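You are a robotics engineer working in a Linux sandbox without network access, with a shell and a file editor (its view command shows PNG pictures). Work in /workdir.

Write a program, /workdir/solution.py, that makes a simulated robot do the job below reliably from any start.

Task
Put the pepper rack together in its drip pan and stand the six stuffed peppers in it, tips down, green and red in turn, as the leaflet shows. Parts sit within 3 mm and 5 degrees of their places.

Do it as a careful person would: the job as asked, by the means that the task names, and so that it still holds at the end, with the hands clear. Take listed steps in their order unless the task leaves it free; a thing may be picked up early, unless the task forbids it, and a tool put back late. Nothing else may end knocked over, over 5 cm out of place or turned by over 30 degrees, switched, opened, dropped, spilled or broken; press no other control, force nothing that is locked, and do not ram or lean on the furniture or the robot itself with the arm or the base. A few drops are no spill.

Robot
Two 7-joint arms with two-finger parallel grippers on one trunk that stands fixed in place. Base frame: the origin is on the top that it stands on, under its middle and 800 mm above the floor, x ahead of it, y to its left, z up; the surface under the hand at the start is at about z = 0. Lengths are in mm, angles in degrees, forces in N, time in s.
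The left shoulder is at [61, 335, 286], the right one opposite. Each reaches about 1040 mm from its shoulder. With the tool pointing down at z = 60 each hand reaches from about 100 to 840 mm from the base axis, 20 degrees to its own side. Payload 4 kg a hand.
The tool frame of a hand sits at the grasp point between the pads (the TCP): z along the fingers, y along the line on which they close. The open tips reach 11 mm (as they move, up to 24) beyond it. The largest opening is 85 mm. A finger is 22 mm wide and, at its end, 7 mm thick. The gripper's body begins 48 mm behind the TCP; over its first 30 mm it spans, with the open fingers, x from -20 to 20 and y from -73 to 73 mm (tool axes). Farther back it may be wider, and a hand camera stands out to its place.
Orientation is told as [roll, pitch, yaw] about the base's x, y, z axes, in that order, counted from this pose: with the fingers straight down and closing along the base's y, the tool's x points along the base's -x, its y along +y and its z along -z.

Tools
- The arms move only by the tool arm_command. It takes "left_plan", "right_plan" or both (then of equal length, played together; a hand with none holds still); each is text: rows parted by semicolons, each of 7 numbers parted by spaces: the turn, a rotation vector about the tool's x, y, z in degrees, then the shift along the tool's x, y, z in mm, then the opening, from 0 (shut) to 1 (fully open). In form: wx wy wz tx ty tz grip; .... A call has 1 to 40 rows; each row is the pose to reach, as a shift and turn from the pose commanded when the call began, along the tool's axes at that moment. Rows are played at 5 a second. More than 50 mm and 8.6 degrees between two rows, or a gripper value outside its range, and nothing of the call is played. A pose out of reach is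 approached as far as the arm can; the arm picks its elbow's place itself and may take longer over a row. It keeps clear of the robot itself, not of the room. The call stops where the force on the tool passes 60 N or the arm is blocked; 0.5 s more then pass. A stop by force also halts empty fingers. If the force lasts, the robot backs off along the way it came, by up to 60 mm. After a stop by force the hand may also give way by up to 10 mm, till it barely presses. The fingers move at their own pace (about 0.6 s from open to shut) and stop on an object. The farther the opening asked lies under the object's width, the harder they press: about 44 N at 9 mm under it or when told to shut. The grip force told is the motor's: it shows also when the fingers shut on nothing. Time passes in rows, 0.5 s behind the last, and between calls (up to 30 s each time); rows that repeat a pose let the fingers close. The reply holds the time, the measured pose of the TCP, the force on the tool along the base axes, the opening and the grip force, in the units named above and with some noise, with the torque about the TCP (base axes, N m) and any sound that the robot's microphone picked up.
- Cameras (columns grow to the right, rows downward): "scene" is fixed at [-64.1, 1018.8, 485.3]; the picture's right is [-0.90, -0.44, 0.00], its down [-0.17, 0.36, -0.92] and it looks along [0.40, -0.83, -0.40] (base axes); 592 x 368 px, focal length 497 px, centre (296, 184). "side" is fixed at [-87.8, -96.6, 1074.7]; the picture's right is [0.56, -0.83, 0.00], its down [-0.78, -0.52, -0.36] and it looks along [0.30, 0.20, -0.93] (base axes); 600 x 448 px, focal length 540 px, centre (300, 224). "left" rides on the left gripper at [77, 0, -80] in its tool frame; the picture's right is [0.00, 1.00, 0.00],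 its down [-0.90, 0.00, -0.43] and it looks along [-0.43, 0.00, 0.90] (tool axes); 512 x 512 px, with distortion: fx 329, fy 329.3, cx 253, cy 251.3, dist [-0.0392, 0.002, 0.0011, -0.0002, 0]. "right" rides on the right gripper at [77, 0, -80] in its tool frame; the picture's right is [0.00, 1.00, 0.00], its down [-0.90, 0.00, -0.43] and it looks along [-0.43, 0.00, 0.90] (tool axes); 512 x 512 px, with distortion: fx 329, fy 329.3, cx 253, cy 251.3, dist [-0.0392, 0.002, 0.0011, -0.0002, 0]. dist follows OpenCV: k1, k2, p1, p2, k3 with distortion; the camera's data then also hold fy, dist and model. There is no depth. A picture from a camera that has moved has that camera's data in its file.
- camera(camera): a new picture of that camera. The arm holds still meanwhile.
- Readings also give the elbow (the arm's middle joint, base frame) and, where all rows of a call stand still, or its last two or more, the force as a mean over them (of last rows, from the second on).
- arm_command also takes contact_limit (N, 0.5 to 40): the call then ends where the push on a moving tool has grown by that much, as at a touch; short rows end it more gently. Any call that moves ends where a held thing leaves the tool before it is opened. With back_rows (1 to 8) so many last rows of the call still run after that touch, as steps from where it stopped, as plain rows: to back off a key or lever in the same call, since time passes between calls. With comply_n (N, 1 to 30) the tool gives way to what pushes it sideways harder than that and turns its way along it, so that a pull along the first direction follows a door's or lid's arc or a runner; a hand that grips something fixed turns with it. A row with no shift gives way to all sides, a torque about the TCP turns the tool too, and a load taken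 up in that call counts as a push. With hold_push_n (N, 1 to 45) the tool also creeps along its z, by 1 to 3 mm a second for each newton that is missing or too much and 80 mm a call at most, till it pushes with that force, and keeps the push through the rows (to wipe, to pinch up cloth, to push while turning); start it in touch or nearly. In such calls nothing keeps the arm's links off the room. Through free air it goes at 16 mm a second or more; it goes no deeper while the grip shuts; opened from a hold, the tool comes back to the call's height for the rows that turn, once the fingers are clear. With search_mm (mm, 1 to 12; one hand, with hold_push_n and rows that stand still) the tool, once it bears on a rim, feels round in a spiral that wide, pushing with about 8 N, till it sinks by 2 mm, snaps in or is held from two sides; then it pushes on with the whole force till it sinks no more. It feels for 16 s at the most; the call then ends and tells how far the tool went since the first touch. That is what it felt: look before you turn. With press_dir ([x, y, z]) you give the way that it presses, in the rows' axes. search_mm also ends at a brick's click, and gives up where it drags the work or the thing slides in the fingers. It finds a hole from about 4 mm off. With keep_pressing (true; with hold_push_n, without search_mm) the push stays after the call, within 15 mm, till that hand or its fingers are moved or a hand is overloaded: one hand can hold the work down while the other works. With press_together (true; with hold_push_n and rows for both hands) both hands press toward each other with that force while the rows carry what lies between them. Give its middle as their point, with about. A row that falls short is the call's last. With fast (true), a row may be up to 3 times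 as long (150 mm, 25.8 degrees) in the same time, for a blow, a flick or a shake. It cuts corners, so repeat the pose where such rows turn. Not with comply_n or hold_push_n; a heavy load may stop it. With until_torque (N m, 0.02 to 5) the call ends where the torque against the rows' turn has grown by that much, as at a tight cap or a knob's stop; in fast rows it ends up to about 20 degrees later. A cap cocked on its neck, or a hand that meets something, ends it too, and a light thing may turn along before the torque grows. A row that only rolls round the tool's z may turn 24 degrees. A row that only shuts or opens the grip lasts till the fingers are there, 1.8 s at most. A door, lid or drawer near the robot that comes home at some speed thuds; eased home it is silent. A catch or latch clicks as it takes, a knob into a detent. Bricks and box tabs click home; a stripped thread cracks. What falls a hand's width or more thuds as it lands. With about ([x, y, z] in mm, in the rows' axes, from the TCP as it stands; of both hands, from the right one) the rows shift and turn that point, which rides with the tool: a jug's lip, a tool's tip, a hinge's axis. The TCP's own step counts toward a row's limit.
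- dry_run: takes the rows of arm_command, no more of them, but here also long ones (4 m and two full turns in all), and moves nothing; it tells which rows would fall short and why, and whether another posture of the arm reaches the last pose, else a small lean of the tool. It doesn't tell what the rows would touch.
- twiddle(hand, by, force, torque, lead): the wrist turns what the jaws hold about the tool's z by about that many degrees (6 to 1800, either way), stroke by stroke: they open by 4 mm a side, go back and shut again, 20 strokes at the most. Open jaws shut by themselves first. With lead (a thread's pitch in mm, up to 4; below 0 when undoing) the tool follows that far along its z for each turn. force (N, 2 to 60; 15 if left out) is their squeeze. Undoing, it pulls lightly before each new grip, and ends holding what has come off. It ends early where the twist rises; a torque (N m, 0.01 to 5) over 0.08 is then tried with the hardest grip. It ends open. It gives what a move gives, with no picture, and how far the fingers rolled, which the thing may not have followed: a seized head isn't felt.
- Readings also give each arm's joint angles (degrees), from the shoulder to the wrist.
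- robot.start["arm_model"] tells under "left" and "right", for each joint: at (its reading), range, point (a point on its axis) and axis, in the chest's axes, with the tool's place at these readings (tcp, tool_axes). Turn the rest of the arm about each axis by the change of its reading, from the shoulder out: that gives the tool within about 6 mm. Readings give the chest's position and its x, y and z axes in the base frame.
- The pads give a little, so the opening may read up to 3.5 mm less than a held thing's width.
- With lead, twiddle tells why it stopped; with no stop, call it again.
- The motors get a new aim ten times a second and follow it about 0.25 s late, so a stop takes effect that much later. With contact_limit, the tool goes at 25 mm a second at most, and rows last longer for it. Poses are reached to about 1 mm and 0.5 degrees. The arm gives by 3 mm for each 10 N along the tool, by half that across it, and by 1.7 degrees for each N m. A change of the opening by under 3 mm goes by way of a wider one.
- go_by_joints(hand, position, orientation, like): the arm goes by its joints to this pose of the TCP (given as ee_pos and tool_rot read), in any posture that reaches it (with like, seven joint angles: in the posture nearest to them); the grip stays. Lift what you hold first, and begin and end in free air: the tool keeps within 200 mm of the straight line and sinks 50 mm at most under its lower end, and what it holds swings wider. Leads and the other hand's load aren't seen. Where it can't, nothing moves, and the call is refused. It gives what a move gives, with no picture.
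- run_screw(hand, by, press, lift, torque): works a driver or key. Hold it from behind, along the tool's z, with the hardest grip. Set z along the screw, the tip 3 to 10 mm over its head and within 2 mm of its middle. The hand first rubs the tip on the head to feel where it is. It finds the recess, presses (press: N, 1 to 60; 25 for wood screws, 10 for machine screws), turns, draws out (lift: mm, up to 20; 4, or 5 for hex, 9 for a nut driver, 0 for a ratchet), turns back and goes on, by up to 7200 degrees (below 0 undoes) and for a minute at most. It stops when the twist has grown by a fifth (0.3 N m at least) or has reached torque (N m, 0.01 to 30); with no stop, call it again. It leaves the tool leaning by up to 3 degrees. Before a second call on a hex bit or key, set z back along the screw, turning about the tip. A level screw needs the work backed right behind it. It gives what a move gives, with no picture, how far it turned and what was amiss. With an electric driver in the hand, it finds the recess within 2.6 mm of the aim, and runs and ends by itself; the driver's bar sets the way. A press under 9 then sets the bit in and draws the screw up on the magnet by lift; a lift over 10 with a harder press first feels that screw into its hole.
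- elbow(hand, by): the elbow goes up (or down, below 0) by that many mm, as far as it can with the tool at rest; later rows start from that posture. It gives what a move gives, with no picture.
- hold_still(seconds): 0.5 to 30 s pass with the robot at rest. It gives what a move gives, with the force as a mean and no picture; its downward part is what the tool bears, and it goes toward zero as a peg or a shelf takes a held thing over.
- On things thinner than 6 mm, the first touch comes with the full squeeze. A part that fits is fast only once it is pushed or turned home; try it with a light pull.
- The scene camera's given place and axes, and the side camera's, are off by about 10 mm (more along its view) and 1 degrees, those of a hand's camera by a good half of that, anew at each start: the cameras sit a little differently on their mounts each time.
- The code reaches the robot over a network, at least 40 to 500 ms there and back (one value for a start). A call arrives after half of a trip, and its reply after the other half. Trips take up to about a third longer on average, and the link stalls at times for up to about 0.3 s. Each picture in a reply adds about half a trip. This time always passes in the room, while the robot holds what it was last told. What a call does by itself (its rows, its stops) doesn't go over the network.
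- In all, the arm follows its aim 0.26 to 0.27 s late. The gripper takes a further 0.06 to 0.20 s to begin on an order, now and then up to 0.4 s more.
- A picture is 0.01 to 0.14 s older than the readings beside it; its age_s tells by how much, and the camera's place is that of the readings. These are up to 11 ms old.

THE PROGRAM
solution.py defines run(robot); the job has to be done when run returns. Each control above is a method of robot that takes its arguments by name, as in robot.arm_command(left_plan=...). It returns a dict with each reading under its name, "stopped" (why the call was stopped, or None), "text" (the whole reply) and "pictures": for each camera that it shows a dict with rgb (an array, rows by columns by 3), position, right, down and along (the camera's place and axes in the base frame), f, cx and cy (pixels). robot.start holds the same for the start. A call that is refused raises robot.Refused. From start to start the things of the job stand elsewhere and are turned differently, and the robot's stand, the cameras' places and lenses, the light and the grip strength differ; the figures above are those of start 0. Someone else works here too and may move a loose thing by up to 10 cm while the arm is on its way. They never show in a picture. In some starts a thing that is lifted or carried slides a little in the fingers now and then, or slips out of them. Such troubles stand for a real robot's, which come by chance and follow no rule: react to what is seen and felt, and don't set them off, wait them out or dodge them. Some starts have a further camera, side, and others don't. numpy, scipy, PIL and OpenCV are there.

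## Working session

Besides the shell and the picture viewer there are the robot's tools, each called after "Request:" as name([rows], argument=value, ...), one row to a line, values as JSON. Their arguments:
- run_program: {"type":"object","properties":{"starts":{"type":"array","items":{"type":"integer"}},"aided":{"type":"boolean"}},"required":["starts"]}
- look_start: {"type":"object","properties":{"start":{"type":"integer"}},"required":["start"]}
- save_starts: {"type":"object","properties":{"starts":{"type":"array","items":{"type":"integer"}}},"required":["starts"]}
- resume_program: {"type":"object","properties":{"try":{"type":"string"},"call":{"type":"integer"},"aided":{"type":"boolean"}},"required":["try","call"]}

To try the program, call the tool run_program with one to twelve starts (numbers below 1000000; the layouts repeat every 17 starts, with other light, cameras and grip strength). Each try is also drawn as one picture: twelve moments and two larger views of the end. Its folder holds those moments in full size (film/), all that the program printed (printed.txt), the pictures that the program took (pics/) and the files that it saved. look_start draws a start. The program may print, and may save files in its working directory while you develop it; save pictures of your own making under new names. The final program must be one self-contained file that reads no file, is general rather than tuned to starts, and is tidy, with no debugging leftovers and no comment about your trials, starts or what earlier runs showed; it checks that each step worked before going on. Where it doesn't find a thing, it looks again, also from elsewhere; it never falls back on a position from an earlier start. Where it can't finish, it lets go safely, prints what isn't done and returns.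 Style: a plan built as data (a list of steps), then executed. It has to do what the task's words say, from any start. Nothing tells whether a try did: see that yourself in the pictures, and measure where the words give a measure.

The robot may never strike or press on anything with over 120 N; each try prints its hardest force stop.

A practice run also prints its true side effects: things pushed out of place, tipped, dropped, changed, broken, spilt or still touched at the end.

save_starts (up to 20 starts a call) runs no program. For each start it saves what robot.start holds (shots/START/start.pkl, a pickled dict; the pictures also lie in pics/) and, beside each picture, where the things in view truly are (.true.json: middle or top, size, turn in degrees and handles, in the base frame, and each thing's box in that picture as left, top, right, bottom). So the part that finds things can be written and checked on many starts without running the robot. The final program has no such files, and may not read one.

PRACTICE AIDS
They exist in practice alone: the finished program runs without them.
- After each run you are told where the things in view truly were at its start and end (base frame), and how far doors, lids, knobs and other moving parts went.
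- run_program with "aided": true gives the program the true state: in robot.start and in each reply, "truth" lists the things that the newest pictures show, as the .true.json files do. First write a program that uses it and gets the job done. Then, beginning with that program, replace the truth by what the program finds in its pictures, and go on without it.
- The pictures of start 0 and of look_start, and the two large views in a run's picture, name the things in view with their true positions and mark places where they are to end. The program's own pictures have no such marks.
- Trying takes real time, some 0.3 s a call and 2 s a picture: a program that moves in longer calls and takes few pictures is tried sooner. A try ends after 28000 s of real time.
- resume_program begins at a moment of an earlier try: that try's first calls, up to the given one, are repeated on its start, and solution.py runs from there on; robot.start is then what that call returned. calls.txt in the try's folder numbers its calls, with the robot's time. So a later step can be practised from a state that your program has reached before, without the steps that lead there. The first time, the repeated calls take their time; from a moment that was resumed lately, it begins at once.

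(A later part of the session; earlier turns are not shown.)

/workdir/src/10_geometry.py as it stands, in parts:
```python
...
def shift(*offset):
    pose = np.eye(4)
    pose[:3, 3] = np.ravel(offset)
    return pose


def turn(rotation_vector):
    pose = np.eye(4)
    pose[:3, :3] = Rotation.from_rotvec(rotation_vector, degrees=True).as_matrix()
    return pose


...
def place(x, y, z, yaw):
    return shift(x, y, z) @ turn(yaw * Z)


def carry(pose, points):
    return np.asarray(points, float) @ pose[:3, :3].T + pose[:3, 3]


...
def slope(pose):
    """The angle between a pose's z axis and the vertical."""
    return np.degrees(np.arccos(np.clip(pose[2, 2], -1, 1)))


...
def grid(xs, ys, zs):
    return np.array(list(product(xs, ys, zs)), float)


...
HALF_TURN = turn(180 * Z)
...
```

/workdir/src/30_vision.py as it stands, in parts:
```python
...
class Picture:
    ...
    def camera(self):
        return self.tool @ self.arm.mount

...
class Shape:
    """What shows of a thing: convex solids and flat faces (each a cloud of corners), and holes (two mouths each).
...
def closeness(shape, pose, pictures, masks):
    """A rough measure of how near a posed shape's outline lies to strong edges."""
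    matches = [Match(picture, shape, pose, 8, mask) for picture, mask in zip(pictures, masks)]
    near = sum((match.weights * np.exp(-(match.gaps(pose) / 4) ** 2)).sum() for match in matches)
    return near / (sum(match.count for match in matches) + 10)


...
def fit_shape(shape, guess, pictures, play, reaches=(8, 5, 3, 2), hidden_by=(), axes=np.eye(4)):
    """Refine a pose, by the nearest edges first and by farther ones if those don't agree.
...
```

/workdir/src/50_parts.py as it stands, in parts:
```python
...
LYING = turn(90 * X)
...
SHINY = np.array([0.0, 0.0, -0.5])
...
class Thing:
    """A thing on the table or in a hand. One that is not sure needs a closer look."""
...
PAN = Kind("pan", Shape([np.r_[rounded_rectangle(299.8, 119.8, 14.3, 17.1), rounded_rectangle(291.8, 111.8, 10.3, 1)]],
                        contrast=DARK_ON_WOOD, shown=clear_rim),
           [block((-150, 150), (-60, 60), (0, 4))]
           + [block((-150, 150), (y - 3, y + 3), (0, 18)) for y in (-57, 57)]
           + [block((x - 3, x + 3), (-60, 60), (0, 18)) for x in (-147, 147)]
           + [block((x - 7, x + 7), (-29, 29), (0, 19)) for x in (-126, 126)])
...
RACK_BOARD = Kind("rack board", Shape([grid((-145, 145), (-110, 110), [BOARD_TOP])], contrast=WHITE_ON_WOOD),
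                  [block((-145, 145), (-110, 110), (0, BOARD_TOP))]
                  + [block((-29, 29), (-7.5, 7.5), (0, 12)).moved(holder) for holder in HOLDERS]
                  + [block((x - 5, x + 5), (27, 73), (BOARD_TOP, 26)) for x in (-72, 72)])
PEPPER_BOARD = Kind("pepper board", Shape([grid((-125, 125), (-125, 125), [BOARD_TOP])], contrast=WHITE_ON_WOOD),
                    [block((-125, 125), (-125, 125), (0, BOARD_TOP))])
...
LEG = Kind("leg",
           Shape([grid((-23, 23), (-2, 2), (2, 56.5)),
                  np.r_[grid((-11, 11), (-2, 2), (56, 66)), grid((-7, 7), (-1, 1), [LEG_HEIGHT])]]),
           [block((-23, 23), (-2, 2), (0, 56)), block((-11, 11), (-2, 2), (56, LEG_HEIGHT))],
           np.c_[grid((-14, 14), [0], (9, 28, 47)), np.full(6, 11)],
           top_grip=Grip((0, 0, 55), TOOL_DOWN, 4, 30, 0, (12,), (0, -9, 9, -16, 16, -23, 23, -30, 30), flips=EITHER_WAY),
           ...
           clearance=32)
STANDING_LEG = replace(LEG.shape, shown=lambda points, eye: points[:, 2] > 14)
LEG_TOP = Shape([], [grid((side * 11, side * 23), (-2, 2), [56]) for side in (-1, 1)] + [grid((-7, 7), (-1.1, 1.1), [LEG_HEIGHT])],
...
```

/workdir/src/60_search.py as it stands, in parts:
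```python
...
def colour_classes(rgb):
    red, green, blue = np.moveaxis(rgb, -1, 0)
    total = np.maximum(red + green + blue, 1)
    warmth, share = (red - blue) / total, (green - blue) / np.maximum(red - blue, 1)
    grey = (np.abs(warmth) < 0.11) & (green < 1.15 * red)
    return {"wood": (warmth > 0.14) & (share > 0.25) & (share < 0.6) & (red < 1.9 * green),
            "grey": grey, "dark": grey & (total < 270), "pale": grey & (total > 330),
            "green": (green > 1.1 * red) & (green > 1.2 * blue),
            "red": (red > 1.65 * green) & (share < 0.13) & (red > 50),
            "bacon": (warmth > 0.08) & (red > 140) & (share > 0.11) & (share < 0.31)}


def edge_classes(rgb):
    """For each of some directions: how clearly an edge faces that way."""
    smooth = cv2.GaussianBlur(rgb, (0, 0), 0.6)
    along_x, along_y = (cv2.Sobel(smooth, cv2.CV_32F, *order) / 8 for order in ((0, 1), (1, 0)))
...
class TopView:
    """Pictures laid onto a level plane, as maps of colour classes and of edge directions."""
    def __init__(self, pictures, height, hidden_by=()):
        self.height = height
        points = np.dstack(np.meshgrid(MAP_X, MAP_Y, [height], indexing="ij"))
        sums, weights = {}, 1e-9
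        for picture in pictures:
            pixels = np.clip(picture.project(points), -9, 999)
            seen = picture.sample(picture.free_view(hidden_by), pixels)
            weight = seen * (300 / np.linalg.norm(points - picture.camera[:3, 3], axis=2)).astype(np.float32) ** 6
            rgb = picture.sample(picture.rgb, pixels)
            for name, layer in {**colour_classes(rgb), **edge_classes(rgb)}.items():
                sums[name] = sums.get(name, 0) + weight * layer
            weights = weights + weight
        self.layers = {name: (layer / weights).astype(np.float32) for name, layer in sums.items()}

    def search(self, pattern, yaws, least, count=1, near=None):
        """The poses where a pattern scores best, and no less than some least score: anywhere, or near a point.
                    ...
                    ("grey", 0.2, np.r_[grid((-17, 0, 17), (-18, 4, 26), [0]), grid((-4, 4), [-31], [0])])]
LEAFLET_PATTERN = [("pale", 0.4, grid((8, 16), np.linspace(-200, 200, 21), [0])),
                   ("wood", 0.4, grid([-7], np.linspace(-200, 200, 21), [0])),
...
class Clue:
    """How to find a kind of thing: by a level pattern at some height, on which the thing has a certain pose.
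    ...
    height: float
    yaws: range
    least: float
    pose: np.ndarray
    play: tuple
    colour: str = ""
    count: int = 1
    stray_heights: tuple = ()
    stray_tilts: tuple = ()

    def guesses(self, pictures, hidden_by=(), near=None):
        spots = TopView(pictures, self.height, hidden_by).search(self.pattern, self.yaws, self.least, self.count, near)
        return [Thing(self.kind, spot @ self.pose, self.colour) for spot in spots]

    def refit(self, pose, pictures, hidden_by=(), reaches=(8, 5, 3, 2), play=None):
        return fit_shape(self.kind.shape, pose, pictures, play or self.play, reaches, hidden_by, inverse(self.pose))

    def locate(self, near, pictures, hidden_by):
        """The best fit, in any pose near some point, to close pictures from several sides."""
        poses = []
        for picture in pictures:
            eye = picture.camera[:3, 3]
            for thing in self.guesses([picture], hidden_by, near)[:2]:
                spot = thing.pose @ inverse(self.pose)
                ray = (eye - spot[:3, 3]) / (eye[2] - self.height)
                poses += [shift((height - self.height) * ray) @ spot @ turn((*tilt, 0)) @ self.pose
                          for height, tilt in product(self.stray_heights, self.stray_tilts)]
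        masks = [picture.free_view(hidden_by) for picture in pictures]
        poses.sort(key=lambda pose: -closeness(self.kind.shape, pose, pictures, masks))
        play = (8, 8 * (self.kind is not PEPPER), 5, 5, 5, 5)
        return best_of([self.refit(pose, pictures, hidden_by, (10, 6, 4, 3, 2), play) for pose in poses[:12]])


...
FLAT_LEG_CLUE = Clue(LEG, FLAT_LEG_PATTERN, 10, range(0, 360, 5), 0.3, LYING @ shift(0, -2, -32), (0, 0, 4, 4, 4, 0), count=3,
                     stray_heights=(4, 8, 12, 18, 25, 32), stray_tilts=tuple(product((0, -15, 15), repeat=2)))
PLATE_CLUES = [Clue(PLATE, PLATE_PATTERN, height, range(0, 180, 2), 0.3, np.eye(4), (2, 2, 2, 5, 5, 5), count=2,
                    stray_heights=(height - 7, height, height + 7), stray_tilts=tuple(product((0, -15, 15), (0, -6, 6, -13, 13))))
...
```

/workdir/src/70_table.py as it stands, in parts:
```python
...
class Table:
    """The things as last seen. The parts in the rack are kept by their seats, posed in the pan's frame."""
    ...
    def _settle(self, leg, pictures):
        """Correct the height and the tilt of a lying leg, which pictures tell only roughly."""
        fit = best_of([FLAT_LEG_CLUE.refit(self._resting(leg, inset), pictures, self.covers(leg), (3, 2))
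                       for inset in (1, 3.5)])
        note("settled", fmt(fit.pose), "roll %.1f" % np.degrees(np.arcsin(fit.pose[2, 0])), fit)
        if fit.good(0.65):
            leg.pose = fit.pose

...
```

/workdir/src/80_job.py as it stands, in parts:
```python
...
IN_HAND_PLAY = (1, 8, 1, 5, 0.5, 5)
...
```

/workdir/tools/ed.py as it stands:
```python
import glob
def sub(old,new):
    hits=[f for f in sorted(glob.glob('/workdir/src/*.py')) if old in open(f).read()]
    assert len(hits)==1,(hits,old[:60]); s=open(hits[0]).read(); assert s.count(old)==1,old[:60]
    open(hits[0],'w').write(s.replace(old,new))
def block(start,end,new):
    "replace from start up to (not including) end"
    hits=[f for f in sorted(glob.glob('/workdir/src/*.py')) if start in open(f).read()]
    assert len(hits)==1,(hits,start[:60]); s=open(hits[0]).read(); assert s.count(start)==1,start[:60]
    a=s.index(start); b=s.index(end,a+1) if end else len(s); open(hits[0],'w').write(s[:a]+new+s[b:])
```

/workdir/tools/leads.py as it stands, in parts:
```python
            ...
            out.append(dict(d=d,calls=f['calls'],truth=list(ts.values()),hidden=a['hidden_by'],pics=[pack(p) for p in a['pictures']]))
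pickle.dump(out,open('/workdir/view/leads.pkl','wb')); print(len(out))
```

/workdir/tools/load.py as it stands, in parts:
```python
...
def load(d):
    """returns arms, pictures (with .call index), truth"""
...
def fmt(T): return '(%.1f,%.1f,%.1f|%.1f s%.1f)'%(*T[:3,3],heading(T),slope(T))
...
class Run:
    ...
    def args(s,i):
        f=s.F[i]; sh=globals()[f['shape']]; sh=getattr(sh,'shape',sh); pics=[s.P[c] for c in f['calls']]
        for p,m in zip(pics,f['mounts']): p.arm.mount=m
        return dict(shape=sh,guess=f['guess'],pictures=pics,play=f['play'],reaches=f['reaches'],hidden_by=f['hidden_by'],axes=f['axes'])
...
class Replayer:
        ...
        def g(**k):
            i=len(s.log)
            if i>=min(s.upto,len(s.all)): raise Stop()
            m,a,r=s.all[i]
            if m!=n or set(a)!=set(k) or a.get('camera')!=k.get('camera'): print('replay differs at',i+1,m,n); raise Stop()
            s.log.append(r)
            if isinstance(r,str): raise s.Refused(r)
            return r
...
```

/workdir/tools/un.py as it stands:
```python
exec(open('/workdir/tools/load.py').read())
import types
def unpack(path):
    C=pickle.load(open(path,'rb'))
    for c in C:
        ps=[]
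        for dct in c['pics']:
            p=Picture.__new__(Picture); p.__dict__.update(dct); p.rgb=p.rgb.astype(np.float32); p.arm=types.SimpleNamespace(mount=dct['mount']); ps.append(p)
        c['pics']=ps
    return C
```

```bash
cd /workdir; python3 - <<'E'
exec(open('tools/ed.py').read())
sub("STANDING_LEG = replace(","LYING_LEG = Shape([solid[solid[:, 1] > 0] for solid in LEG.shape.solids])\nSTANDING_LEG = replace(")
sub("    stray_tilts: tuple = ()\n","    stray_tilts: tuple = ()\n    shape: Shape = None\n")
sub("return fit_shape(self.kind.shape, pose, pictures, play or self.play,","return fit_shape(self.shape or self.kind.shape, pose, pictures, play or self.play,")
sub("-closeness(self.kind.shape, pose,","-closeness(self.shape or self.kind.shape, pose,")
sub("stray_tilts=tuple(product((0, -15, 15), repeat=2)))","stray_tilts=tuple(product((0, -15, 15), repeat=2)),\n                     shape=LYING_LEG)")
E
cat > tools/pairs.py <<'E'
"""collect close pairs of leg leads"""
exec(open('/workdir/tools/load.py').read())
def pack(p): return p.__dict__|{'arm':None,'mount':p.arm.mount,'rgb':p.rgb.astype(np.float16)}
out=[]
for d in sys.argv[2:]:
    r=Run(d); st,log=pickle.load(open(f'/workdir/runs/{d}/log.pkl','rb')); seen=set(); tr={x['name']:x for x in r.T}
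    for i,f in enumerate(r.F):
        if 'LEG' in f['shape'] and len(f['calls'])==2 and tuple(f['play'])!=IN_HAND_PLAY and f['shape']!='LEG_TOP' and tuple(f['calls']) not in seen:
            seen.add(tuple(f['calls'])); a=r.args(i); p=a['pictures'][0]
            ts={tuple(t['centre']):t for call in f['calls'] for t in log[call-1][2].get('truth',[]) if 'rack leg' in t['name']}
            ray=p.camera@turn(5*X); near=ray[:3,3]+ray[:3,2]*(ray[2,3]-10)/-ray[2,2]
            out.append(dict(d=d,calls=f['calls'],shape=f['shape'],near=near,truth=list(ts.values()),hidden=a['hidden_by'],fix={k:tr[k] for k in('drip pan','rack board','pepper board')},pics=[pack(p) for p in a['pictures']]))
pickle.dump(out,open(sys.argv[1],'wb')); print(len(out))
E
python3 tools/pairs.py view/pairs.pkl 018_start41 019_start57 020_start59 020_start60
cat >> tools/un.py <<'E'
def table_of(c):
    t=Table(); tr=c['fix']; P=lambda n:place(*tr[n]['centre'][:2],0,tr[n]['yaw'])
    t.pan=Thing(PAN,P('drip pan')); t.rack_board=Thing(RACK_BOARD,P('rack board')); t.pepper_board=Thing(PEPPER_BOARD,P('pepper board'))
    if t.rack_board.pose[0,1]<0: t.rack_board.pose=t.rack_board.pose@HALF_TURN
    return t
E
python3 - <<'E'
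exec(open('/workdir/tools/un.py').read())
for c in unpack('view/pairs.pkl'):
    if c['shape']!='LEG': continue
    f=FLAT_LEG_CLUE.locate(c['near'],c['pics'],c['hidden']); m=carry(f.pose,36*Z); t=table_of(c)
    tt=min(c['truth'],key=lambda x:np.linalg.norm(m-x['centre']),default=None); true=tt and np.linalg.norm(m-tt['centre'])<10
    s='%s %3d %s free %.2f/%d r%.1f s%.1f'%(c['d'][-2:],c['calls'][0],'TRUE ' if true else 'false',f.agreement,f.count,np.degrees(np.arcsin(f.pose[2,0])),slope(f.pose))
    if f.count:
        leg=Thing(LEG,f.pose); t.loose=[leg]; N=[]
        def note(*a): N.append(a[-1])
        t._settle(leg,c['pics']); g=N[0]; s+=' settled %.2f r%.1f s%.1f'%(g.agreement,np.degrees(np.arcsin(g.pose[2,0])),slope(g.pose))
        if true: s+=' err %s %s tilt %d'%((m-tt['centre']).round(1),(carry(g.pose,36*Z)-tt['centre']).round(1),tt['tilt'])
    print(s)
E
```

```text
74
41  36 false free 0.48/143 r-23.8 s119.9 settled 0.34 r-2.1 s92.4
41  40 false free 0.49/117 r18.5 s104.4 settled 0.27 r14.1 s101.4
41  46 false free 0.44/144 r-18.9 s74.4 settled 0.26 r-3.6 s89.0
41  78 false free 0.47/139 r2.0 s84.8 settled 0.42 r0.0 s90.0
41  99 TRUE  free 0.95/107 r1.5 s97.1 settled 0.90 r1.2 s97.0 err [1.3 0.2 0.9] [0.8 0.  0.4] tilt 98
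41 121 false free 0.54/125 r-42.9 s91.7 settled 0.49 r-42.8 s93.1
41 125 TRUE  free 0.91/98 r1.8 s95.3 settled 0.60 r5.8 s95.0 err [ 0.5  0.7 -0.7] [ 1.2  0.9 -0. ] tilt 97
41 129 TRUE  free 0.91/98 r1.5 s94.9 settled 0.73 r5.9 s95.2 err [ 0.7  0.9 -1. ] [ 0.9  1.  -0.4] tilt 97
41 141 false free 0.53/137 r3.4 s97.5 settled 0.33 r3.4 s97.5
41 145 TRUE  free 0.90/99 r2.2 s94.4 settled 0.86 r2.1 s96.2 err [1.7 1.  0.1] [ 0.8  0.5 -0. ] tilt 97
41 149 TRUE  free 0.92/99 r2.1 s95.9 settled 0.80 r5.9 s95.3 err [ 0.8  0.6 -0.2] [ 0.9  0.4 -0.4] tilt 97
57  34 TRUE  free 0.88/135 r-2.9 s78.0 settled 0.70 r-0.3 s75.9 err [ 0.6  0.4 -0.4] [ 0.2  0.4 -1. ] tilt 75
57  61 TRUE  free 0.88/146 r-5.5 s75.4 settled 0.75 r-0.3 s76.3 err [-0.  -0.6 -1.3] [-0.1 -0.5 -0.8] tilt 75
57  65 false free 0.65/132 r26.5 s96.9 settled 0.41 r18.3 s96.0
57  69 false free 0.65/106 r0.1 s90.2 settled 0.34 r0.0 s90.0
57  94 TRUE  free 0.92/145 r-4.3 s76.5 settled 0.82 r-0.2 s77.1 err [ 0.1 -0.2 -1.3] [ 0.1 -0.1 -0.3] tilt 76
59  34 false free 0.55/139 r-0.3 s92.6 settled 0.39 r-0.0 s90.0
59  38 false free 0.61/126 r-0.9 s92.2 settled 0.38 r-0.0 s90.0
59  42 false free 0.54/67 r-4.8 s78.1 settled 0.35 r-0.0 s89.9
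59  63 TRUE  free 0.92/147 r0.5 s91.9 settled 0.87 r0.0 s90.0 err [0.2 0.2 0.1] [ 0.1 -0.1 -0. ] tilt 90
59  67 false free 0.59/149 r11.2 s97.4 settled 0.40 r11.3 s97.2
59  71 false free 0.74/101 r-3.0 s90.4 settled 0.41 r-0.0 s90.0
59  97 TRUE  free 0.85/148 r4.2 s94.0 settled 0.63 r0.0 s90.0 err [-0.8  0.6 -0. ] [-0.6  0.3 -3. ] tilt 93
59 101 false free 0.66/113 r0.6 s90.3 settled 0.45 r0.0 s90.0
59 105 false free 0.53/94 r18.0 s101.6 settled 0.39 r0.4 s90.3
59 127 TRUE  free 0.88/149 r7.9 s86.4 settled 0.84 r8.3 s85.3 err [-0.3 -0.7  1.3] [-0.7 -0.5  0.1] tilt 85
59 131 TRUE  free 0.91/116 r-1.8 s92.3 settled 0.69 r-0.0 s90.0 err [-0.4  0.3  0. ] [-0.5  0.4 -0. ] tilt 90
59 153 TRUE  free 0.89/146 r7.0 s83.7 settled 0.68 r11.1 s89.8 err [-1.2 -0.1 -0.1] [-1.8 -0.1 -0.7] tilt 86
59 157 TRUE  free 0.89/110 r1.5 s92.2 settled 0.66 r0.0 s90.0 err [-0.3  0.6 -0. ] [-0.2  1.1 -0. ] tilt 90
59 214 TRUE  free 0.94/145 r0.2 s92.6 settled 0.84 r0.0 s90.0 err [ 0.2  0.8 -0.7] [ 0.1  0.3 -0. ] tilt 90
59 237 TRUE  free 0.93/148 r0.4 s91.4 settled 0.88 r0.0 s90.0 err [-0.3  0.8  0.5] [-0.3  0.7 -0. ] tilt 90
59 254 TRUE  free 0.93/139 r-0.8 s88.9 settled 0.89 r-0.0 s90.0 err [0.6 0.5 1.8] [0.8 0.2 0. ] tilt 90
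59 280 false free 0.55/150 r35.8 s89.3 settled 0.35 r2.3 s89.9
59 284 TRUE  free 0.95/142 r-0.7 s89.7 settled 0.95 r-0.0 s90.0 err [0.2 0.2 1.8] [ 0.4 -0.2  0. ] tilt 90
59 305 TRUE  free 0.91/140 r-0.4 s89.7 settled 0.87 r-0.0 s90.0 err [ 1.3 -0.1  1.3] [ 1.6 -0.5  0. ] tilt 90
59 361 false free 0.57/125 r1.9 s96.1 settled 0.45 r0.0 s90.0
59 365 false free 1.00/22 r13.2 s102.5 settled 0.41 r0.2 s90.2
59 381 false free 0.70/90 r0.8 s89.3 settled 0.54 r0.0 s90.0
59 385 false free 0.61/136 r30.6 s88.0 settled 0.30 r1.4 s89.9
59 404 false free 0.59/145 r21.5 s105.3 settled 0.26 r0.8 s90.6
59 408 false free 0.60/139 r-25.1 s107.8 settled 0.50 r-21.3 s104.8
59 412 false free 0.41/155 r-15.0 s90.2 settled 0.31 r-0.2 s90.0
59 424 false free 0.54/138 r-1.4 s89.6 settled 0.40 r-0.0 s90.0
59 428 false free 0.63/131 r-19.5 s93.9 settled 0.26 r-0.4 s90.1
59 432 false free 0.54/149 r9.1 s96.1 settled 0.31 r9.0 s96.3
60  37 false free 0.66/129 r4.5 s90.6 settled 0.37 r0.0 s90.0
60  41 TRUE  free 1.00/148 r-0.0 s91.1 settled 0.97 r-0.0 s90.0 err [-0.   0.8  0. ] [-0.1  0.8 -0. ] tilt 90
60  62 TRUE  free 0.94/149 r-0.4 s91.3 settled 0.91 r-0.0 s90.0 err [-0.5  0.8 -0.6] [-0.4  0.7 -0. ] tilt 90
60  68 TRUE  free 0.99/159 r-0.3 s90.0 settled 0.99 r-0.0 s90.0 err [-0.2  0.6 -0. ] [-0.2  0.6  0. ] tilt 90
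60  90 TRUE  free 0.99/148 r0.7 s91.8 settled 0.93 r0.0 s90.0 err [-0.2  0.2  0.9] [-0.4  0.2 -0. ] tilt 90
60  94 TRUE  free 0.99/139 r-0.0 s90.2 settled 0.98 r-0.0 s90.0 err [-0.1 -0.1  0.3] [-0.2 -0.  -0. ] tilt 90
60 120 TRUE  free 0.99/139 r-0.1 s90.0 settled 0.98 r-0.0 s90.0 err [-0.6 -0.1 -0.2] [-0.6 -0.1  0. ] tilt 90
60 124 TRUE  free 0.88/156 r0.6 s92.0 settled 0.86 r0.0 s90.0 err [-0.5  0.7 -0.4] [-0.5  0.7 -0. ] tilt 90
60 151 TRUE  free 0.96/146 r-0.2 s90.3 settled 0.95 r-0.0 s90.0 err [-0.5  0.4  0.4] [-0.4  0.3 -0. ] tilt 90
60 156 TRUE  free 0.93/141 r0.1 s87.6 settled 0.82 r0.0 s90.0 err [-0.4  1.1  0.7] [-0.6  1.3  0. ] tilt 90
60 182 TRUE  free 0.99/132 r0.7 s90.5 settled 0.96 r0.0 s90.0 err [0.2 0.8 1.1] [-0.3  0.6 -0. ] tilt 90
60 186 TRUE  free 0.88/162 r0.0 s91.2 settled 0.87 r0.0 s90.0 err [-0.   0.4  0.5] [-0.1  0.5 -0. ] tilt 90
60 212 TRUE  free 0.98/147 r0.4 s90.3 settled 0.98 r0.0 s90.0 err [0.4 0.6 0.2] [ 0.4  0.6 -0. ] tilt 90
60 216 TRUE  free 0.91/148 r0.4 s90.8 settled 0.86 r0.0 s90.0 err [0.3 0.3 0.6] [ 0.1  0.4 -0. ] tilt 90
60 238 TRUE  free 0.89/147 r-0.4 s87.2 settled 0.80 r-0.0 s90.0 err [-0.9  1.6  0.9] [-1.   1.6  0. ] tilt 90
60 242 false free 0.66/121 r-7.2 s94.3 settled 0.47 r-0.0 s90.0
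60 246 TRUE  free 0.97/146 r1.3 s91.3 settled 0.92 r0.0 s90.0 err [0.8 0.5 1.6] [ 0.3  0.5 -0. ] tilt 90
```

```bash
cd /workdir; python3 - <<'E'
exec(open('tools/ed.py').read())
sub('''            "bacon": (warmth > 0.08) & (red > 140) & (share > 0.11) & (share < 0.31)}
''','''            "bacon": (warmth > 0.08) & (red > 140) & (share > 0.11) & (share < 0.31)}


def bright_lines(rgb):
    return np.clip(cv2.morphologyEx(rgb[..., 2].copy(), cv2.MORPH_TOPHAT, np.ones((5, 5))) / 50, 0, 1)
''')
sub("{**colour_classes(rgb), **edge_classes(rgb)}","{**colour_classes(rgb), **edge_classes(rgb), \"line\": bright_lines(rgb)}")
sub("LEAFLET_PATTERN = [",'''EDGEWISE_LEG_PATTERN = [("line", 1.0, grid([0], range(-24, 25, 6), [0])), ("line", -0.7, grid([0], (-66, -58, 36, 44), [0])),
                        ("edge", 0.3, grid((-3, 3), range(-24, 25, 8), [0])), ("edge", -0.3, grid((-3, 3), (-60, 40), [0]))]
LEAFLET_PATTERN = [''')
sub("PLATE_CLUES = [",'''EDGEWISE_LEG_CLUE = Clue(LEG, EDGEWISE_LEG_PATTERN, 50, range(0, 360, 5), 0.25, LYING @ turn(90 * Z) @ shift(-23, 0, -28),
                         (2, 2, 4, 4, 4, 2), count=2, stray_heights=(46, 51, 56, 62),
                         stray_tilts=tuple(product((0, -15, 15, -30, 30), (0, -20, 20))), shape=EDGEWISE_LEG)
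PLATE_CLUES = [''')
sub("STANDING_LEG = replace(",'''EDGEWISE_LEG = Shape([], [grid([23], (-2, 2), (2, 56)), grid([11], (-2, 2), (56, 66))], contrast=SHINY)
STANDING_LEG = replace(''')
E
python3 - <<'E'
exec(open('/workdir/tools/un.py').read())
print(EDGEWISE_LEG_CLUE.pose)
clue=replace(EDGEWISE_LEG_CLUE,count=4,least=0.1)
for c in unpack('view/leads.pkl'):
    if c['d']=='020_start59' and c['calls'][0] in (25,54,345,369,392,416,85) or c['calls'][0] in (2,26):
        tv=TopView(c['pics'],50,c['hidden']); s=[]
        for least in (0.7,0.6,0.5,0.4,0.3,0.25):
            s.append(len(tv.search(clue.pattern,range(0,180,5),least,9)))
        print(c['d'],c['calls'][0],[t['centre'] for t in c['truth']],s,[fmt(p) for p in tv.search(clue.pattern,clue.yaws,0.1,4)])
E
```

```text
[[  0.  -1.   0.  -0.]
 [  0.   0.  -1.  28.]
 [  1.   0.   0. -23.]
 [  0.   0.   0.   1.]]
018_start41 2 [] [9, 9, 9, 9, 9, 9] ['(245.0,352.5,50.0|-85.0 s0.0)', '(487.5,595.0,50.0|-15.0 s0.0)', '(332.5,475.0,50.0|100.0 s0.0)', '(552.5,700.0,50.0|135.0 s0.0)']
020_start59 25 [[493.0, 147.0, 23.0]] [5, 9, 9, 9, 9, 9] ['(487.5,150.0,50.0|45.0 s0.0)', '(332.5,417.5,50.0|85.0 s0.0)', '(322.5,327.5,50.0|85.0 s0.0)', '(392.5,-252.5,50.0|90.0 s0.0)']
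020_start59 54 [[514.0, 200.0, 2.0], [493.0, 147.0, 23.0]] [5, 9, 9, 9, 9, 9] ['(340.0,415.0,50.0|80.0 s0.0)', '(487.5,152.5,50.0|40.0 s0.0)', '(330.0,322.5,50.0|85.0 s0.0)', '(457.5,680.0,50.0|90.0 s0.0)']
020_start59 85 [[517.0, 210.0, 2.0], [509.0, 166.0, 5.0]] [4, 7, 9, 9, 9, 9] ['(325.0,400.0,50.0|85.0 s0.0)', '(325.0,317.5,50.0|85.0 s0.0)', '(335.0,647.5,50.0|90.0 s0.0)', '(390.0,645.0,50.0|-15.0 s0.0)']
020_start59 345 [[393.0, 112.0, 40.0]] [5, 9, 9, 9, 9, 9] ['(325.0,330.0,50.0|85.0 s0.0)', '(332.5,422.5,50.0|85.0 s0.0)', '(387.5,97.5,50.0|160.0 s0.0)', '(395.0,122.5,50.0|-20.0 s0.0)']
020_start59 369 [[393.0, 112.0, 40.0]] [3, 8, 9, 9, 9, 9] ['(387.5,95.0,50.0|155.0 s0.0)', '(325.0,332.5,50.0|90.0 s0.0)', '(327.5,425.0,50.0|85.0 s0.0)', '(397.5,120.0,50.0|-20.0 s0.0)']
020_start59 392 [[393.0, 112.0, 40.0]] [5, 9, 9, 9, 9, 9] ['(390.0,105.0,50.0|160.0 s0.0)', '(327.5,320.0,50.0|-95.0 s0.0)', '(337.5,412.5,50.0|85.0 s0.0)', '(490.0,670.0,50.0|170.0 s0.0)']
020_start59 416 [[393.0, 112.0, 40.0]] [5, 9, 9, 9, 9, 9] ['(390.0,97.5,50.0|155.0 s0.0)', '(325.0,400.0,50.0|85.0 s0.0)', '(325.0,317.5,50.0|85.0 s0.0)', '(377.5,675.0,50.0|-90.0 s0.0)']
020_start60 26 [[384.0, 205.0, 2.0]] [8, 9, 9, 9, 9, 9] ['(327.5,-360.0,50.0|-80.0 s0.0)', '(382.5,315.0,50.0|95.0 s0.0)', '(257.5,375.0,50.0|100.0 s0.0)', '(310.0,755.0,50.0|95.0 s0.0)']
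```

```bash
cd /workdir && ls -la src tools && wc -l src/*.py && cat src/10_geometry.py src/20_chain.py
```

```text
src:
total 124
drwxr-xr-x  2 agent agent  4096 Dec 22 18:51 .
drwxr-xr-x 11 agent agent  4096 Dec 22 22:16 ..
-rw-r--r--  1 agent agent  2701 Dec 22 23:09 10_geometry.py
-rw-r--r--  1 agent agent  6061 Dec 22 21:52 20_chain.py
-rw-r--r--  1 agent agent 12349 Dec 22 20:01 30_vision.py
-rw-r--r--  1 agent agent 14038 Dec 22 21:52 40_arm.py
-rw-r--r--  1 agent agent  9699 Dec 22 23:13 50_parts.py
-rw-r--r--  1 agent agent 13357 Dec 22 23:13 60_search.py
-rw-r--r--  1 agent agent 12503 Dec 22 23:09 70_table.py
-rw-r--r--  1 agent agent 20513 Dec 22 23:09 80_job.py
-rw-r--r--  1 agent agent  1893 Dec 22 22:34 90_plan.py

tools:
total 144
drwxr-xr-x  2 agent agent 4096 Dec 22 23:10 .
drwxr-xr-x 11 agent agent 4096 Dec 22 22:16 ..
-rw-r--r--  1 agent agent  345 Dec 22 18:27 build.py
-rw-r--r--  1 agent agent 2014 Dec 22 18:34 bundle.py
-rw-r--r--  1 agent agent 1153 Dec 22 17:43 chk.py
-rw-r--r--  1 agent agent 1255 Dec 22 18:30 collect.py
-rw-r--r--  1 agent agent 1744 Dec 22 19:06 dev.py
-rw-r--r--  1 agent agent 1094 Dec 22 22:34 drop.py
-rw-r--r--  1 agent agent   95 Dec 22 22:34 drop_lp.py
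-rw-r--r--  1 agent agent   93 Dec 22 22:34 drop_p.py
-rw-r--r--  1 agent agent  631 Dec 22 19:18 ed.py
-rw-r--r--  1 agent agent 1176 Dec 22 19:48 errs.py
-rw-r--r--  1 agent agent 4283 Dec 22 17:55 explore_lib.py
-rw-r--r--  1 agent agent 1960 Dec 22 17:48 fit_pan.py
-rw-r--r--  1 agent agent 1154 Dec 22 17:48 fit_pan2.py
-rw-r--r--  1 agent agent  718 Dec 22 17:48 fit_pan3.py
-rw-r--r--  1 agent agent  298 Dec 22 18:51 fits.py
-rw-r--r--  1 agent agent  692 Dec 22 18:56 held.py
-rw-r--r--  1 agent agent  546 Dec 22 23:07 ih.py
-rw-r--r--  1 agent agent 1354 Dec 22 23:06 inhand.py
-rw-r--r--  1 agent agent 1792 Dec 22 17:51 kin0.py
-rw-r--r--  1 agent agent  831 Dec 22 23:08 leads.py
-rw-r--r--  1 agent agent 5899 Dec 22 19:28 load.py
-rw-r--r--  1 agent agent  663 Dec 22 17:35 mont.py
-rw-r--r--  1 agent agent  506 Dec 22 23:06 moved.py
-rw-r--r--  1 agent agent 1074 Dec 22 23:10 pairs.py
-rw-r--r--  1 agent agent 1741 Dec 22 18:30 rec.py
-rw-r--r--  1 agent agent   16 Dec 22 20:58 short.py
-rw-r--r--  1 agent agent  755 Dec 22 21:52 skew.py
-rw-r--r--  1 agent agent  614 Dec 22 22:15 t.py
-rwxr-xr-x  1 agent agent  295 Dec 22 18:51 tr.sh
-rw-r--r--  1 agent agent  577 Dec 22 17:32 truth_table.py
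-rw-r--r--  1 agent agent  690 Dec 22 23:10 un.py
-rw-r--r--  1 agent agent 2444 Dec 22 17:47 vis0.py
  105 src/10_geometry.py
  119 src/20_chain.py
  257 src/30_vision.py
  262 src/40_arm.py
  207 src/50_parts.py
  240 src/60_search.py
  234 src/70_table.py
  384 src/80_job.py
   55 src/90_plan.py
 1863 total
"""Put the pepper rack together in its drip pan and stand six stuffed peppers in it.

The left hand seats every part. The right hand lifts what lies flat and passes it over upright,
and its camera watches the left hand's work. Poses are 4 x 4 matrices in the base frame; lengths
are in mm, angles in degrees and forces in N.
"""
from contextlib import suppress
from dataclasses import dataclass, field, replace
from itertools import product

import cv2
import numpy as np
from scipy.ndimage import gaussian_filter1d
from scipy.optimize import linprog
from scipy.spatial.transform import Rotation


class Trouble(Exception):
    """A step did not work out. It may be tried again after a fresh look."""


class NoWay(Trouble):
    """An arm has no clear way to its goal."""


# ---------------------------------------------------------------------------------------------
# Poses
# ---------------------------------------------------------------------------------------------

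X, Y, Z = np.eye(3)
inverse = np.linalg.inv


def shift(*offset):
    pose = np.eye(4)
    pose[:3, 3] = np.ravel(offset)
    return pose


def turn(rotation_vector):
    pose = np.eye(4)
    pose[:3, :3] = Rotation.from_rotvec(rotation_vector, degrees=True).as_matrix()
    return pose


def pose_of(axes, position):
    pose = shift(position)
    pose[:3, :3] = Rotation.from_matrix(axes).as_matrix()
    return pose


def twist(values):
    """The pose of six values: a rotation vector, then a shift."""
    return shift(values[3:]) @ turn(values[:3])


def untwist(pose):
    return np.r_[Rotation.from_matrix(pose[:3, :3]).as_rotvec(degrees=True), pose[:3, 3]]


def between(first, second, share):
    return first @ twist(share * untwist(inverse(first) @ second))


def place(x, y, z, yaw):
    return shift(x, y, z) @ turn(yaw * Z)


def carry(pose, points):
    return np.asarray(points, float) @ pose[:3, :3].T + pose[:3, 3]


def raised(pose, height):
    return shift(height * Z) @ pose


def heading(pose):
    return np.degrees(np.arctan2(pose[..., 1, 0], pose[..., 0, 0]))


def slope(pose):
    """The angle between a pose's z axis and the vertical."""
    return np.degrees(np.arccos(np.clip(pose[2, 2], -1, 1)))


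def distance(a, b):
    return np.linalg.norm(a[:3, 3] - b[:3, 3])


def unit(vectors):
    return vectors / np.maximum(np.linalg.norm(vectors, axis=-1, keepdims=True), 1e-9)


def grid(xs, ys, zs):
    return np.array(list(product(xs, ys, zs)), float)


def ring(radius, z, count=32):
    angles = np.arange(count) * 2 * np.pi / count
    return np.c_[radius * np.cos(angles), radius * np.sin(angles), np.full(count, z)]


HALF_TURN = turn(180 * Z)
TOOL_DOWN = np.diag([-1.0, 1.0, -1.0, 1.0])



# ---------------------------------------------------------------------------------------------
# The shape of an arm
# ---------------------------------------------------------------------------------------------

def finger_reach(opening):
    """How far the finger tips lie beyond the TCP."""
    return float(np.interp(opening, [0, 15, 30, 45, 56, 70, 85], [23.6, 23.4, 22.5, 20.7, 18.7, 15.3, 10.3]))


def hand_balls(opening):
    """Balls (x, y, z, radius) in the tool frame that stand for the fingers, the gripper and its camera."""
    half, tip = opening / 2, finger_reach(opening)
    finger = [(x, half + 3.7, tip - 3.7, 3.7) for x in (-7, 0, 7)] + [(x, half + 3.7, tip - 1, 1) for x in (-10, 10)]
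    finger += [(x, half + radius, tip - back, radius) for x in (-5, 5) for back, radius in ((14, 6.5), (27, 8))]
    finger += [(0, half + 8, tip - 48, 18), (0, half / 2 + 28, -68, 22), (0, 20, -90, 30), (56, 28, -158, 22)]
    middle = [(82, 0, -93, 23), (50, 0, -112, 20), (-36, 0, -100, 21), (56, 0, -158, 22)]
    middle += [(0, 0, -120, 42), (0, 0, -165, 46)]
    return np.r_[finger, np.multiply(finger, [1, -1, 1, 1]), middle]


def moved_balls(poses, balls):
    """Balls carried by a pose, or by each of a stack of poses."""
    centres = balls[:, :3] @ np.swapaxes(poses[..., :3, :3], -1, -2) + poses[..., None, :3, 3]
    return np.concatenate([centres, np.broadcast_to(balls[:, 3:], centres.shape[:-1] + (1,))], axis=-1)


def gap_between(balls, others):
    offsets = balls[..., :, None, :3] - others[..., None, :, :3]
    return (np.linalg.norm(offsets, axis=-1) - balls[..., :, None, 3] - others[..., None, :, 3]).min(axis=(-1, -2))


@dataclass
class Box:
    pose: np.ndarray
    half: tuple

    def moved(self, pose):
        return Box(pose @ self.pose, self.half)

    def corners(self):
        return carry(self.pose, grid(*[(-half, half) for half in self.half]))

    def gap(self, balls):
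        beyond = np.abs((balls[..., :3] - self.pose[:3, 3]) @ self.pose[:3, :3]) - self.half
        outside = np.linalg.norm(np.maximum(beyond, 0), axis=-1) + np.minimum(beyond.max(axis=-1), 0)
        return (outside - balls[..., 3]).min(axis=-1)


def block(xs, ys, zs):
    spans = np.array([xs, ys, zs], float)
    return Box(shift(spans.mean(axis=1)), tuple(np.ptp(spans, axis=1) / 2))


class Chain:
    """One arm's joints. Its methods take stacks of postures, each of seven joint angles."""

    LINKS = [(0, 1, 55), (1, 3, 56), (3, 5, 54), (5, 6, 48)]

    def __init__(self, start, name):
        model = start["arm_model"][name]
        chest = pose_of(np.transpose(start["chest axes"]), start["chest position"])
        self.zero = np.array(model["at"], float)
        self.points = carry(chest, model["point"])
        self.axes = unit(np.array(model["axis"]) @ chest[:3, :3].T)
        self.tool = chest @ pose_of(np.transpose(model["tool_axes"]), model["tcp"])
        self.lowest, self.highest = np.array(model["range"], float).T
        self.lowest[5] = 8.0

    def forward(self, postures):
        """The tool's poses, a point on each joint's axis, and the axes."""
        angles = np.radians(postures - self.zero)[..., None, None]
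        skew = np.cross(np.eye(3), self.axes[:, None])
        turns = np.eye(3) + np.sin(angles) * skew + (1 - np.cos(angles)) * (skew @ skew)
        steps = np.zeros(turns.shape[:2] + (4, 4))
        steps[..., :3, :3], steps[..., 3, 3] = turns, 1
        steps[..., :3, 3] = self.points - np.einsum("njab,jb->nja", turns, self.points)
        for joint in range(1, 7):
            steps[:, joint] = steps[:, joint - 1] @ steps[:, joint]
        points = np.einsum("njab,jb->nja", steps[..., :3, :3], self.points) + steps[..., :3, 3]
        return steps[:, 6] @ self.tool, points, np.einsum("njab,jb->nja", steps[..., :3, :3], self.axes)

    def follow(self, postures, targets, rounds=3, freedom=np.ones(7)):
        """The postures at some targets, got with the least joint motion, and whether they are within reach."""
        for _ in range(rounds + 1):
            tools, points, axes = self.forward(postures)
            turns = Rotation.from_matrix(targets[..., :3, :3] @ np.swapaxes(tools[:, :3, :3], 1, 2))
            errors = np.c_[(targets[..., :3, 3] - tools[:, :3, 3]) / 1000, turns.as_rotvec()]
            effects = np.concatenate([np.cross(axes, tools[:, None, :3, 3] - points) / 1000, axes], axis=2)
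            effects *= freedom[:, None]
            pulls = np.linalg.solve(np.swapaxes(effects, 1, 2) @ effects + 1e-5 * np.eye(6), errors[..., None])
            steps = np.degrees(effects @ pulls)[..., 0] * freedom
            postures = postures + steps / np.maximum(np.abs(steps).max(axis=1, keepdims=True) / 20, 1)
        return postures, np.linalg.norm(errors, axis=1) < 2e-3

    def solve(self, targets, swivels):
        """Postures with the elbow up, each swung out by about its swivel angle."""
        seeds = np.tile([0.0, 20, 0, 100, 0, 60, 0], (len(targets), 1))
        seeds[:, 2] = swivels
        tools = self.forward(seeds)[0]
        across = np.swapaxes(tools[:, :3, :3], 1, 2) @ targets[:, :3, :3]
        seeds[:, 6] = heading(across) * np.sign(self.axes[6] @ self.tool[:3, 2])
        postures, reached = self.follow(seeds, targets, 16, np.array([1, 1, 0.1, 1, 1, 1, 1]))
        postures[:, 6] = (postures[:, 6] + 180) % 360 - 180
        return postures, reached

    def play(self, postures):
        """How far the joints are from the ends of their ranges."""
        return np.minimum(postures - self.lowest, self.highest - postures).min(axis=-1)

    def link_balls(self, points):
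        """Balls along the links: first six for the foot, then six for each link towards the wrist."""
        points = points.copy()
        points[:, 0, 2] = 0
        shares = np.linspace(0, 1, 6)[:, None]
        runs = [np.pad(points[:, a, None] * (1 - shares) + points[:, b, None] * shares, [(0, 0), (0, 0), (0, 1)],
                       constant_values=radius) for a, b, radius in self.LINKS]
        return np.concatenate(runs, axis=1)
```

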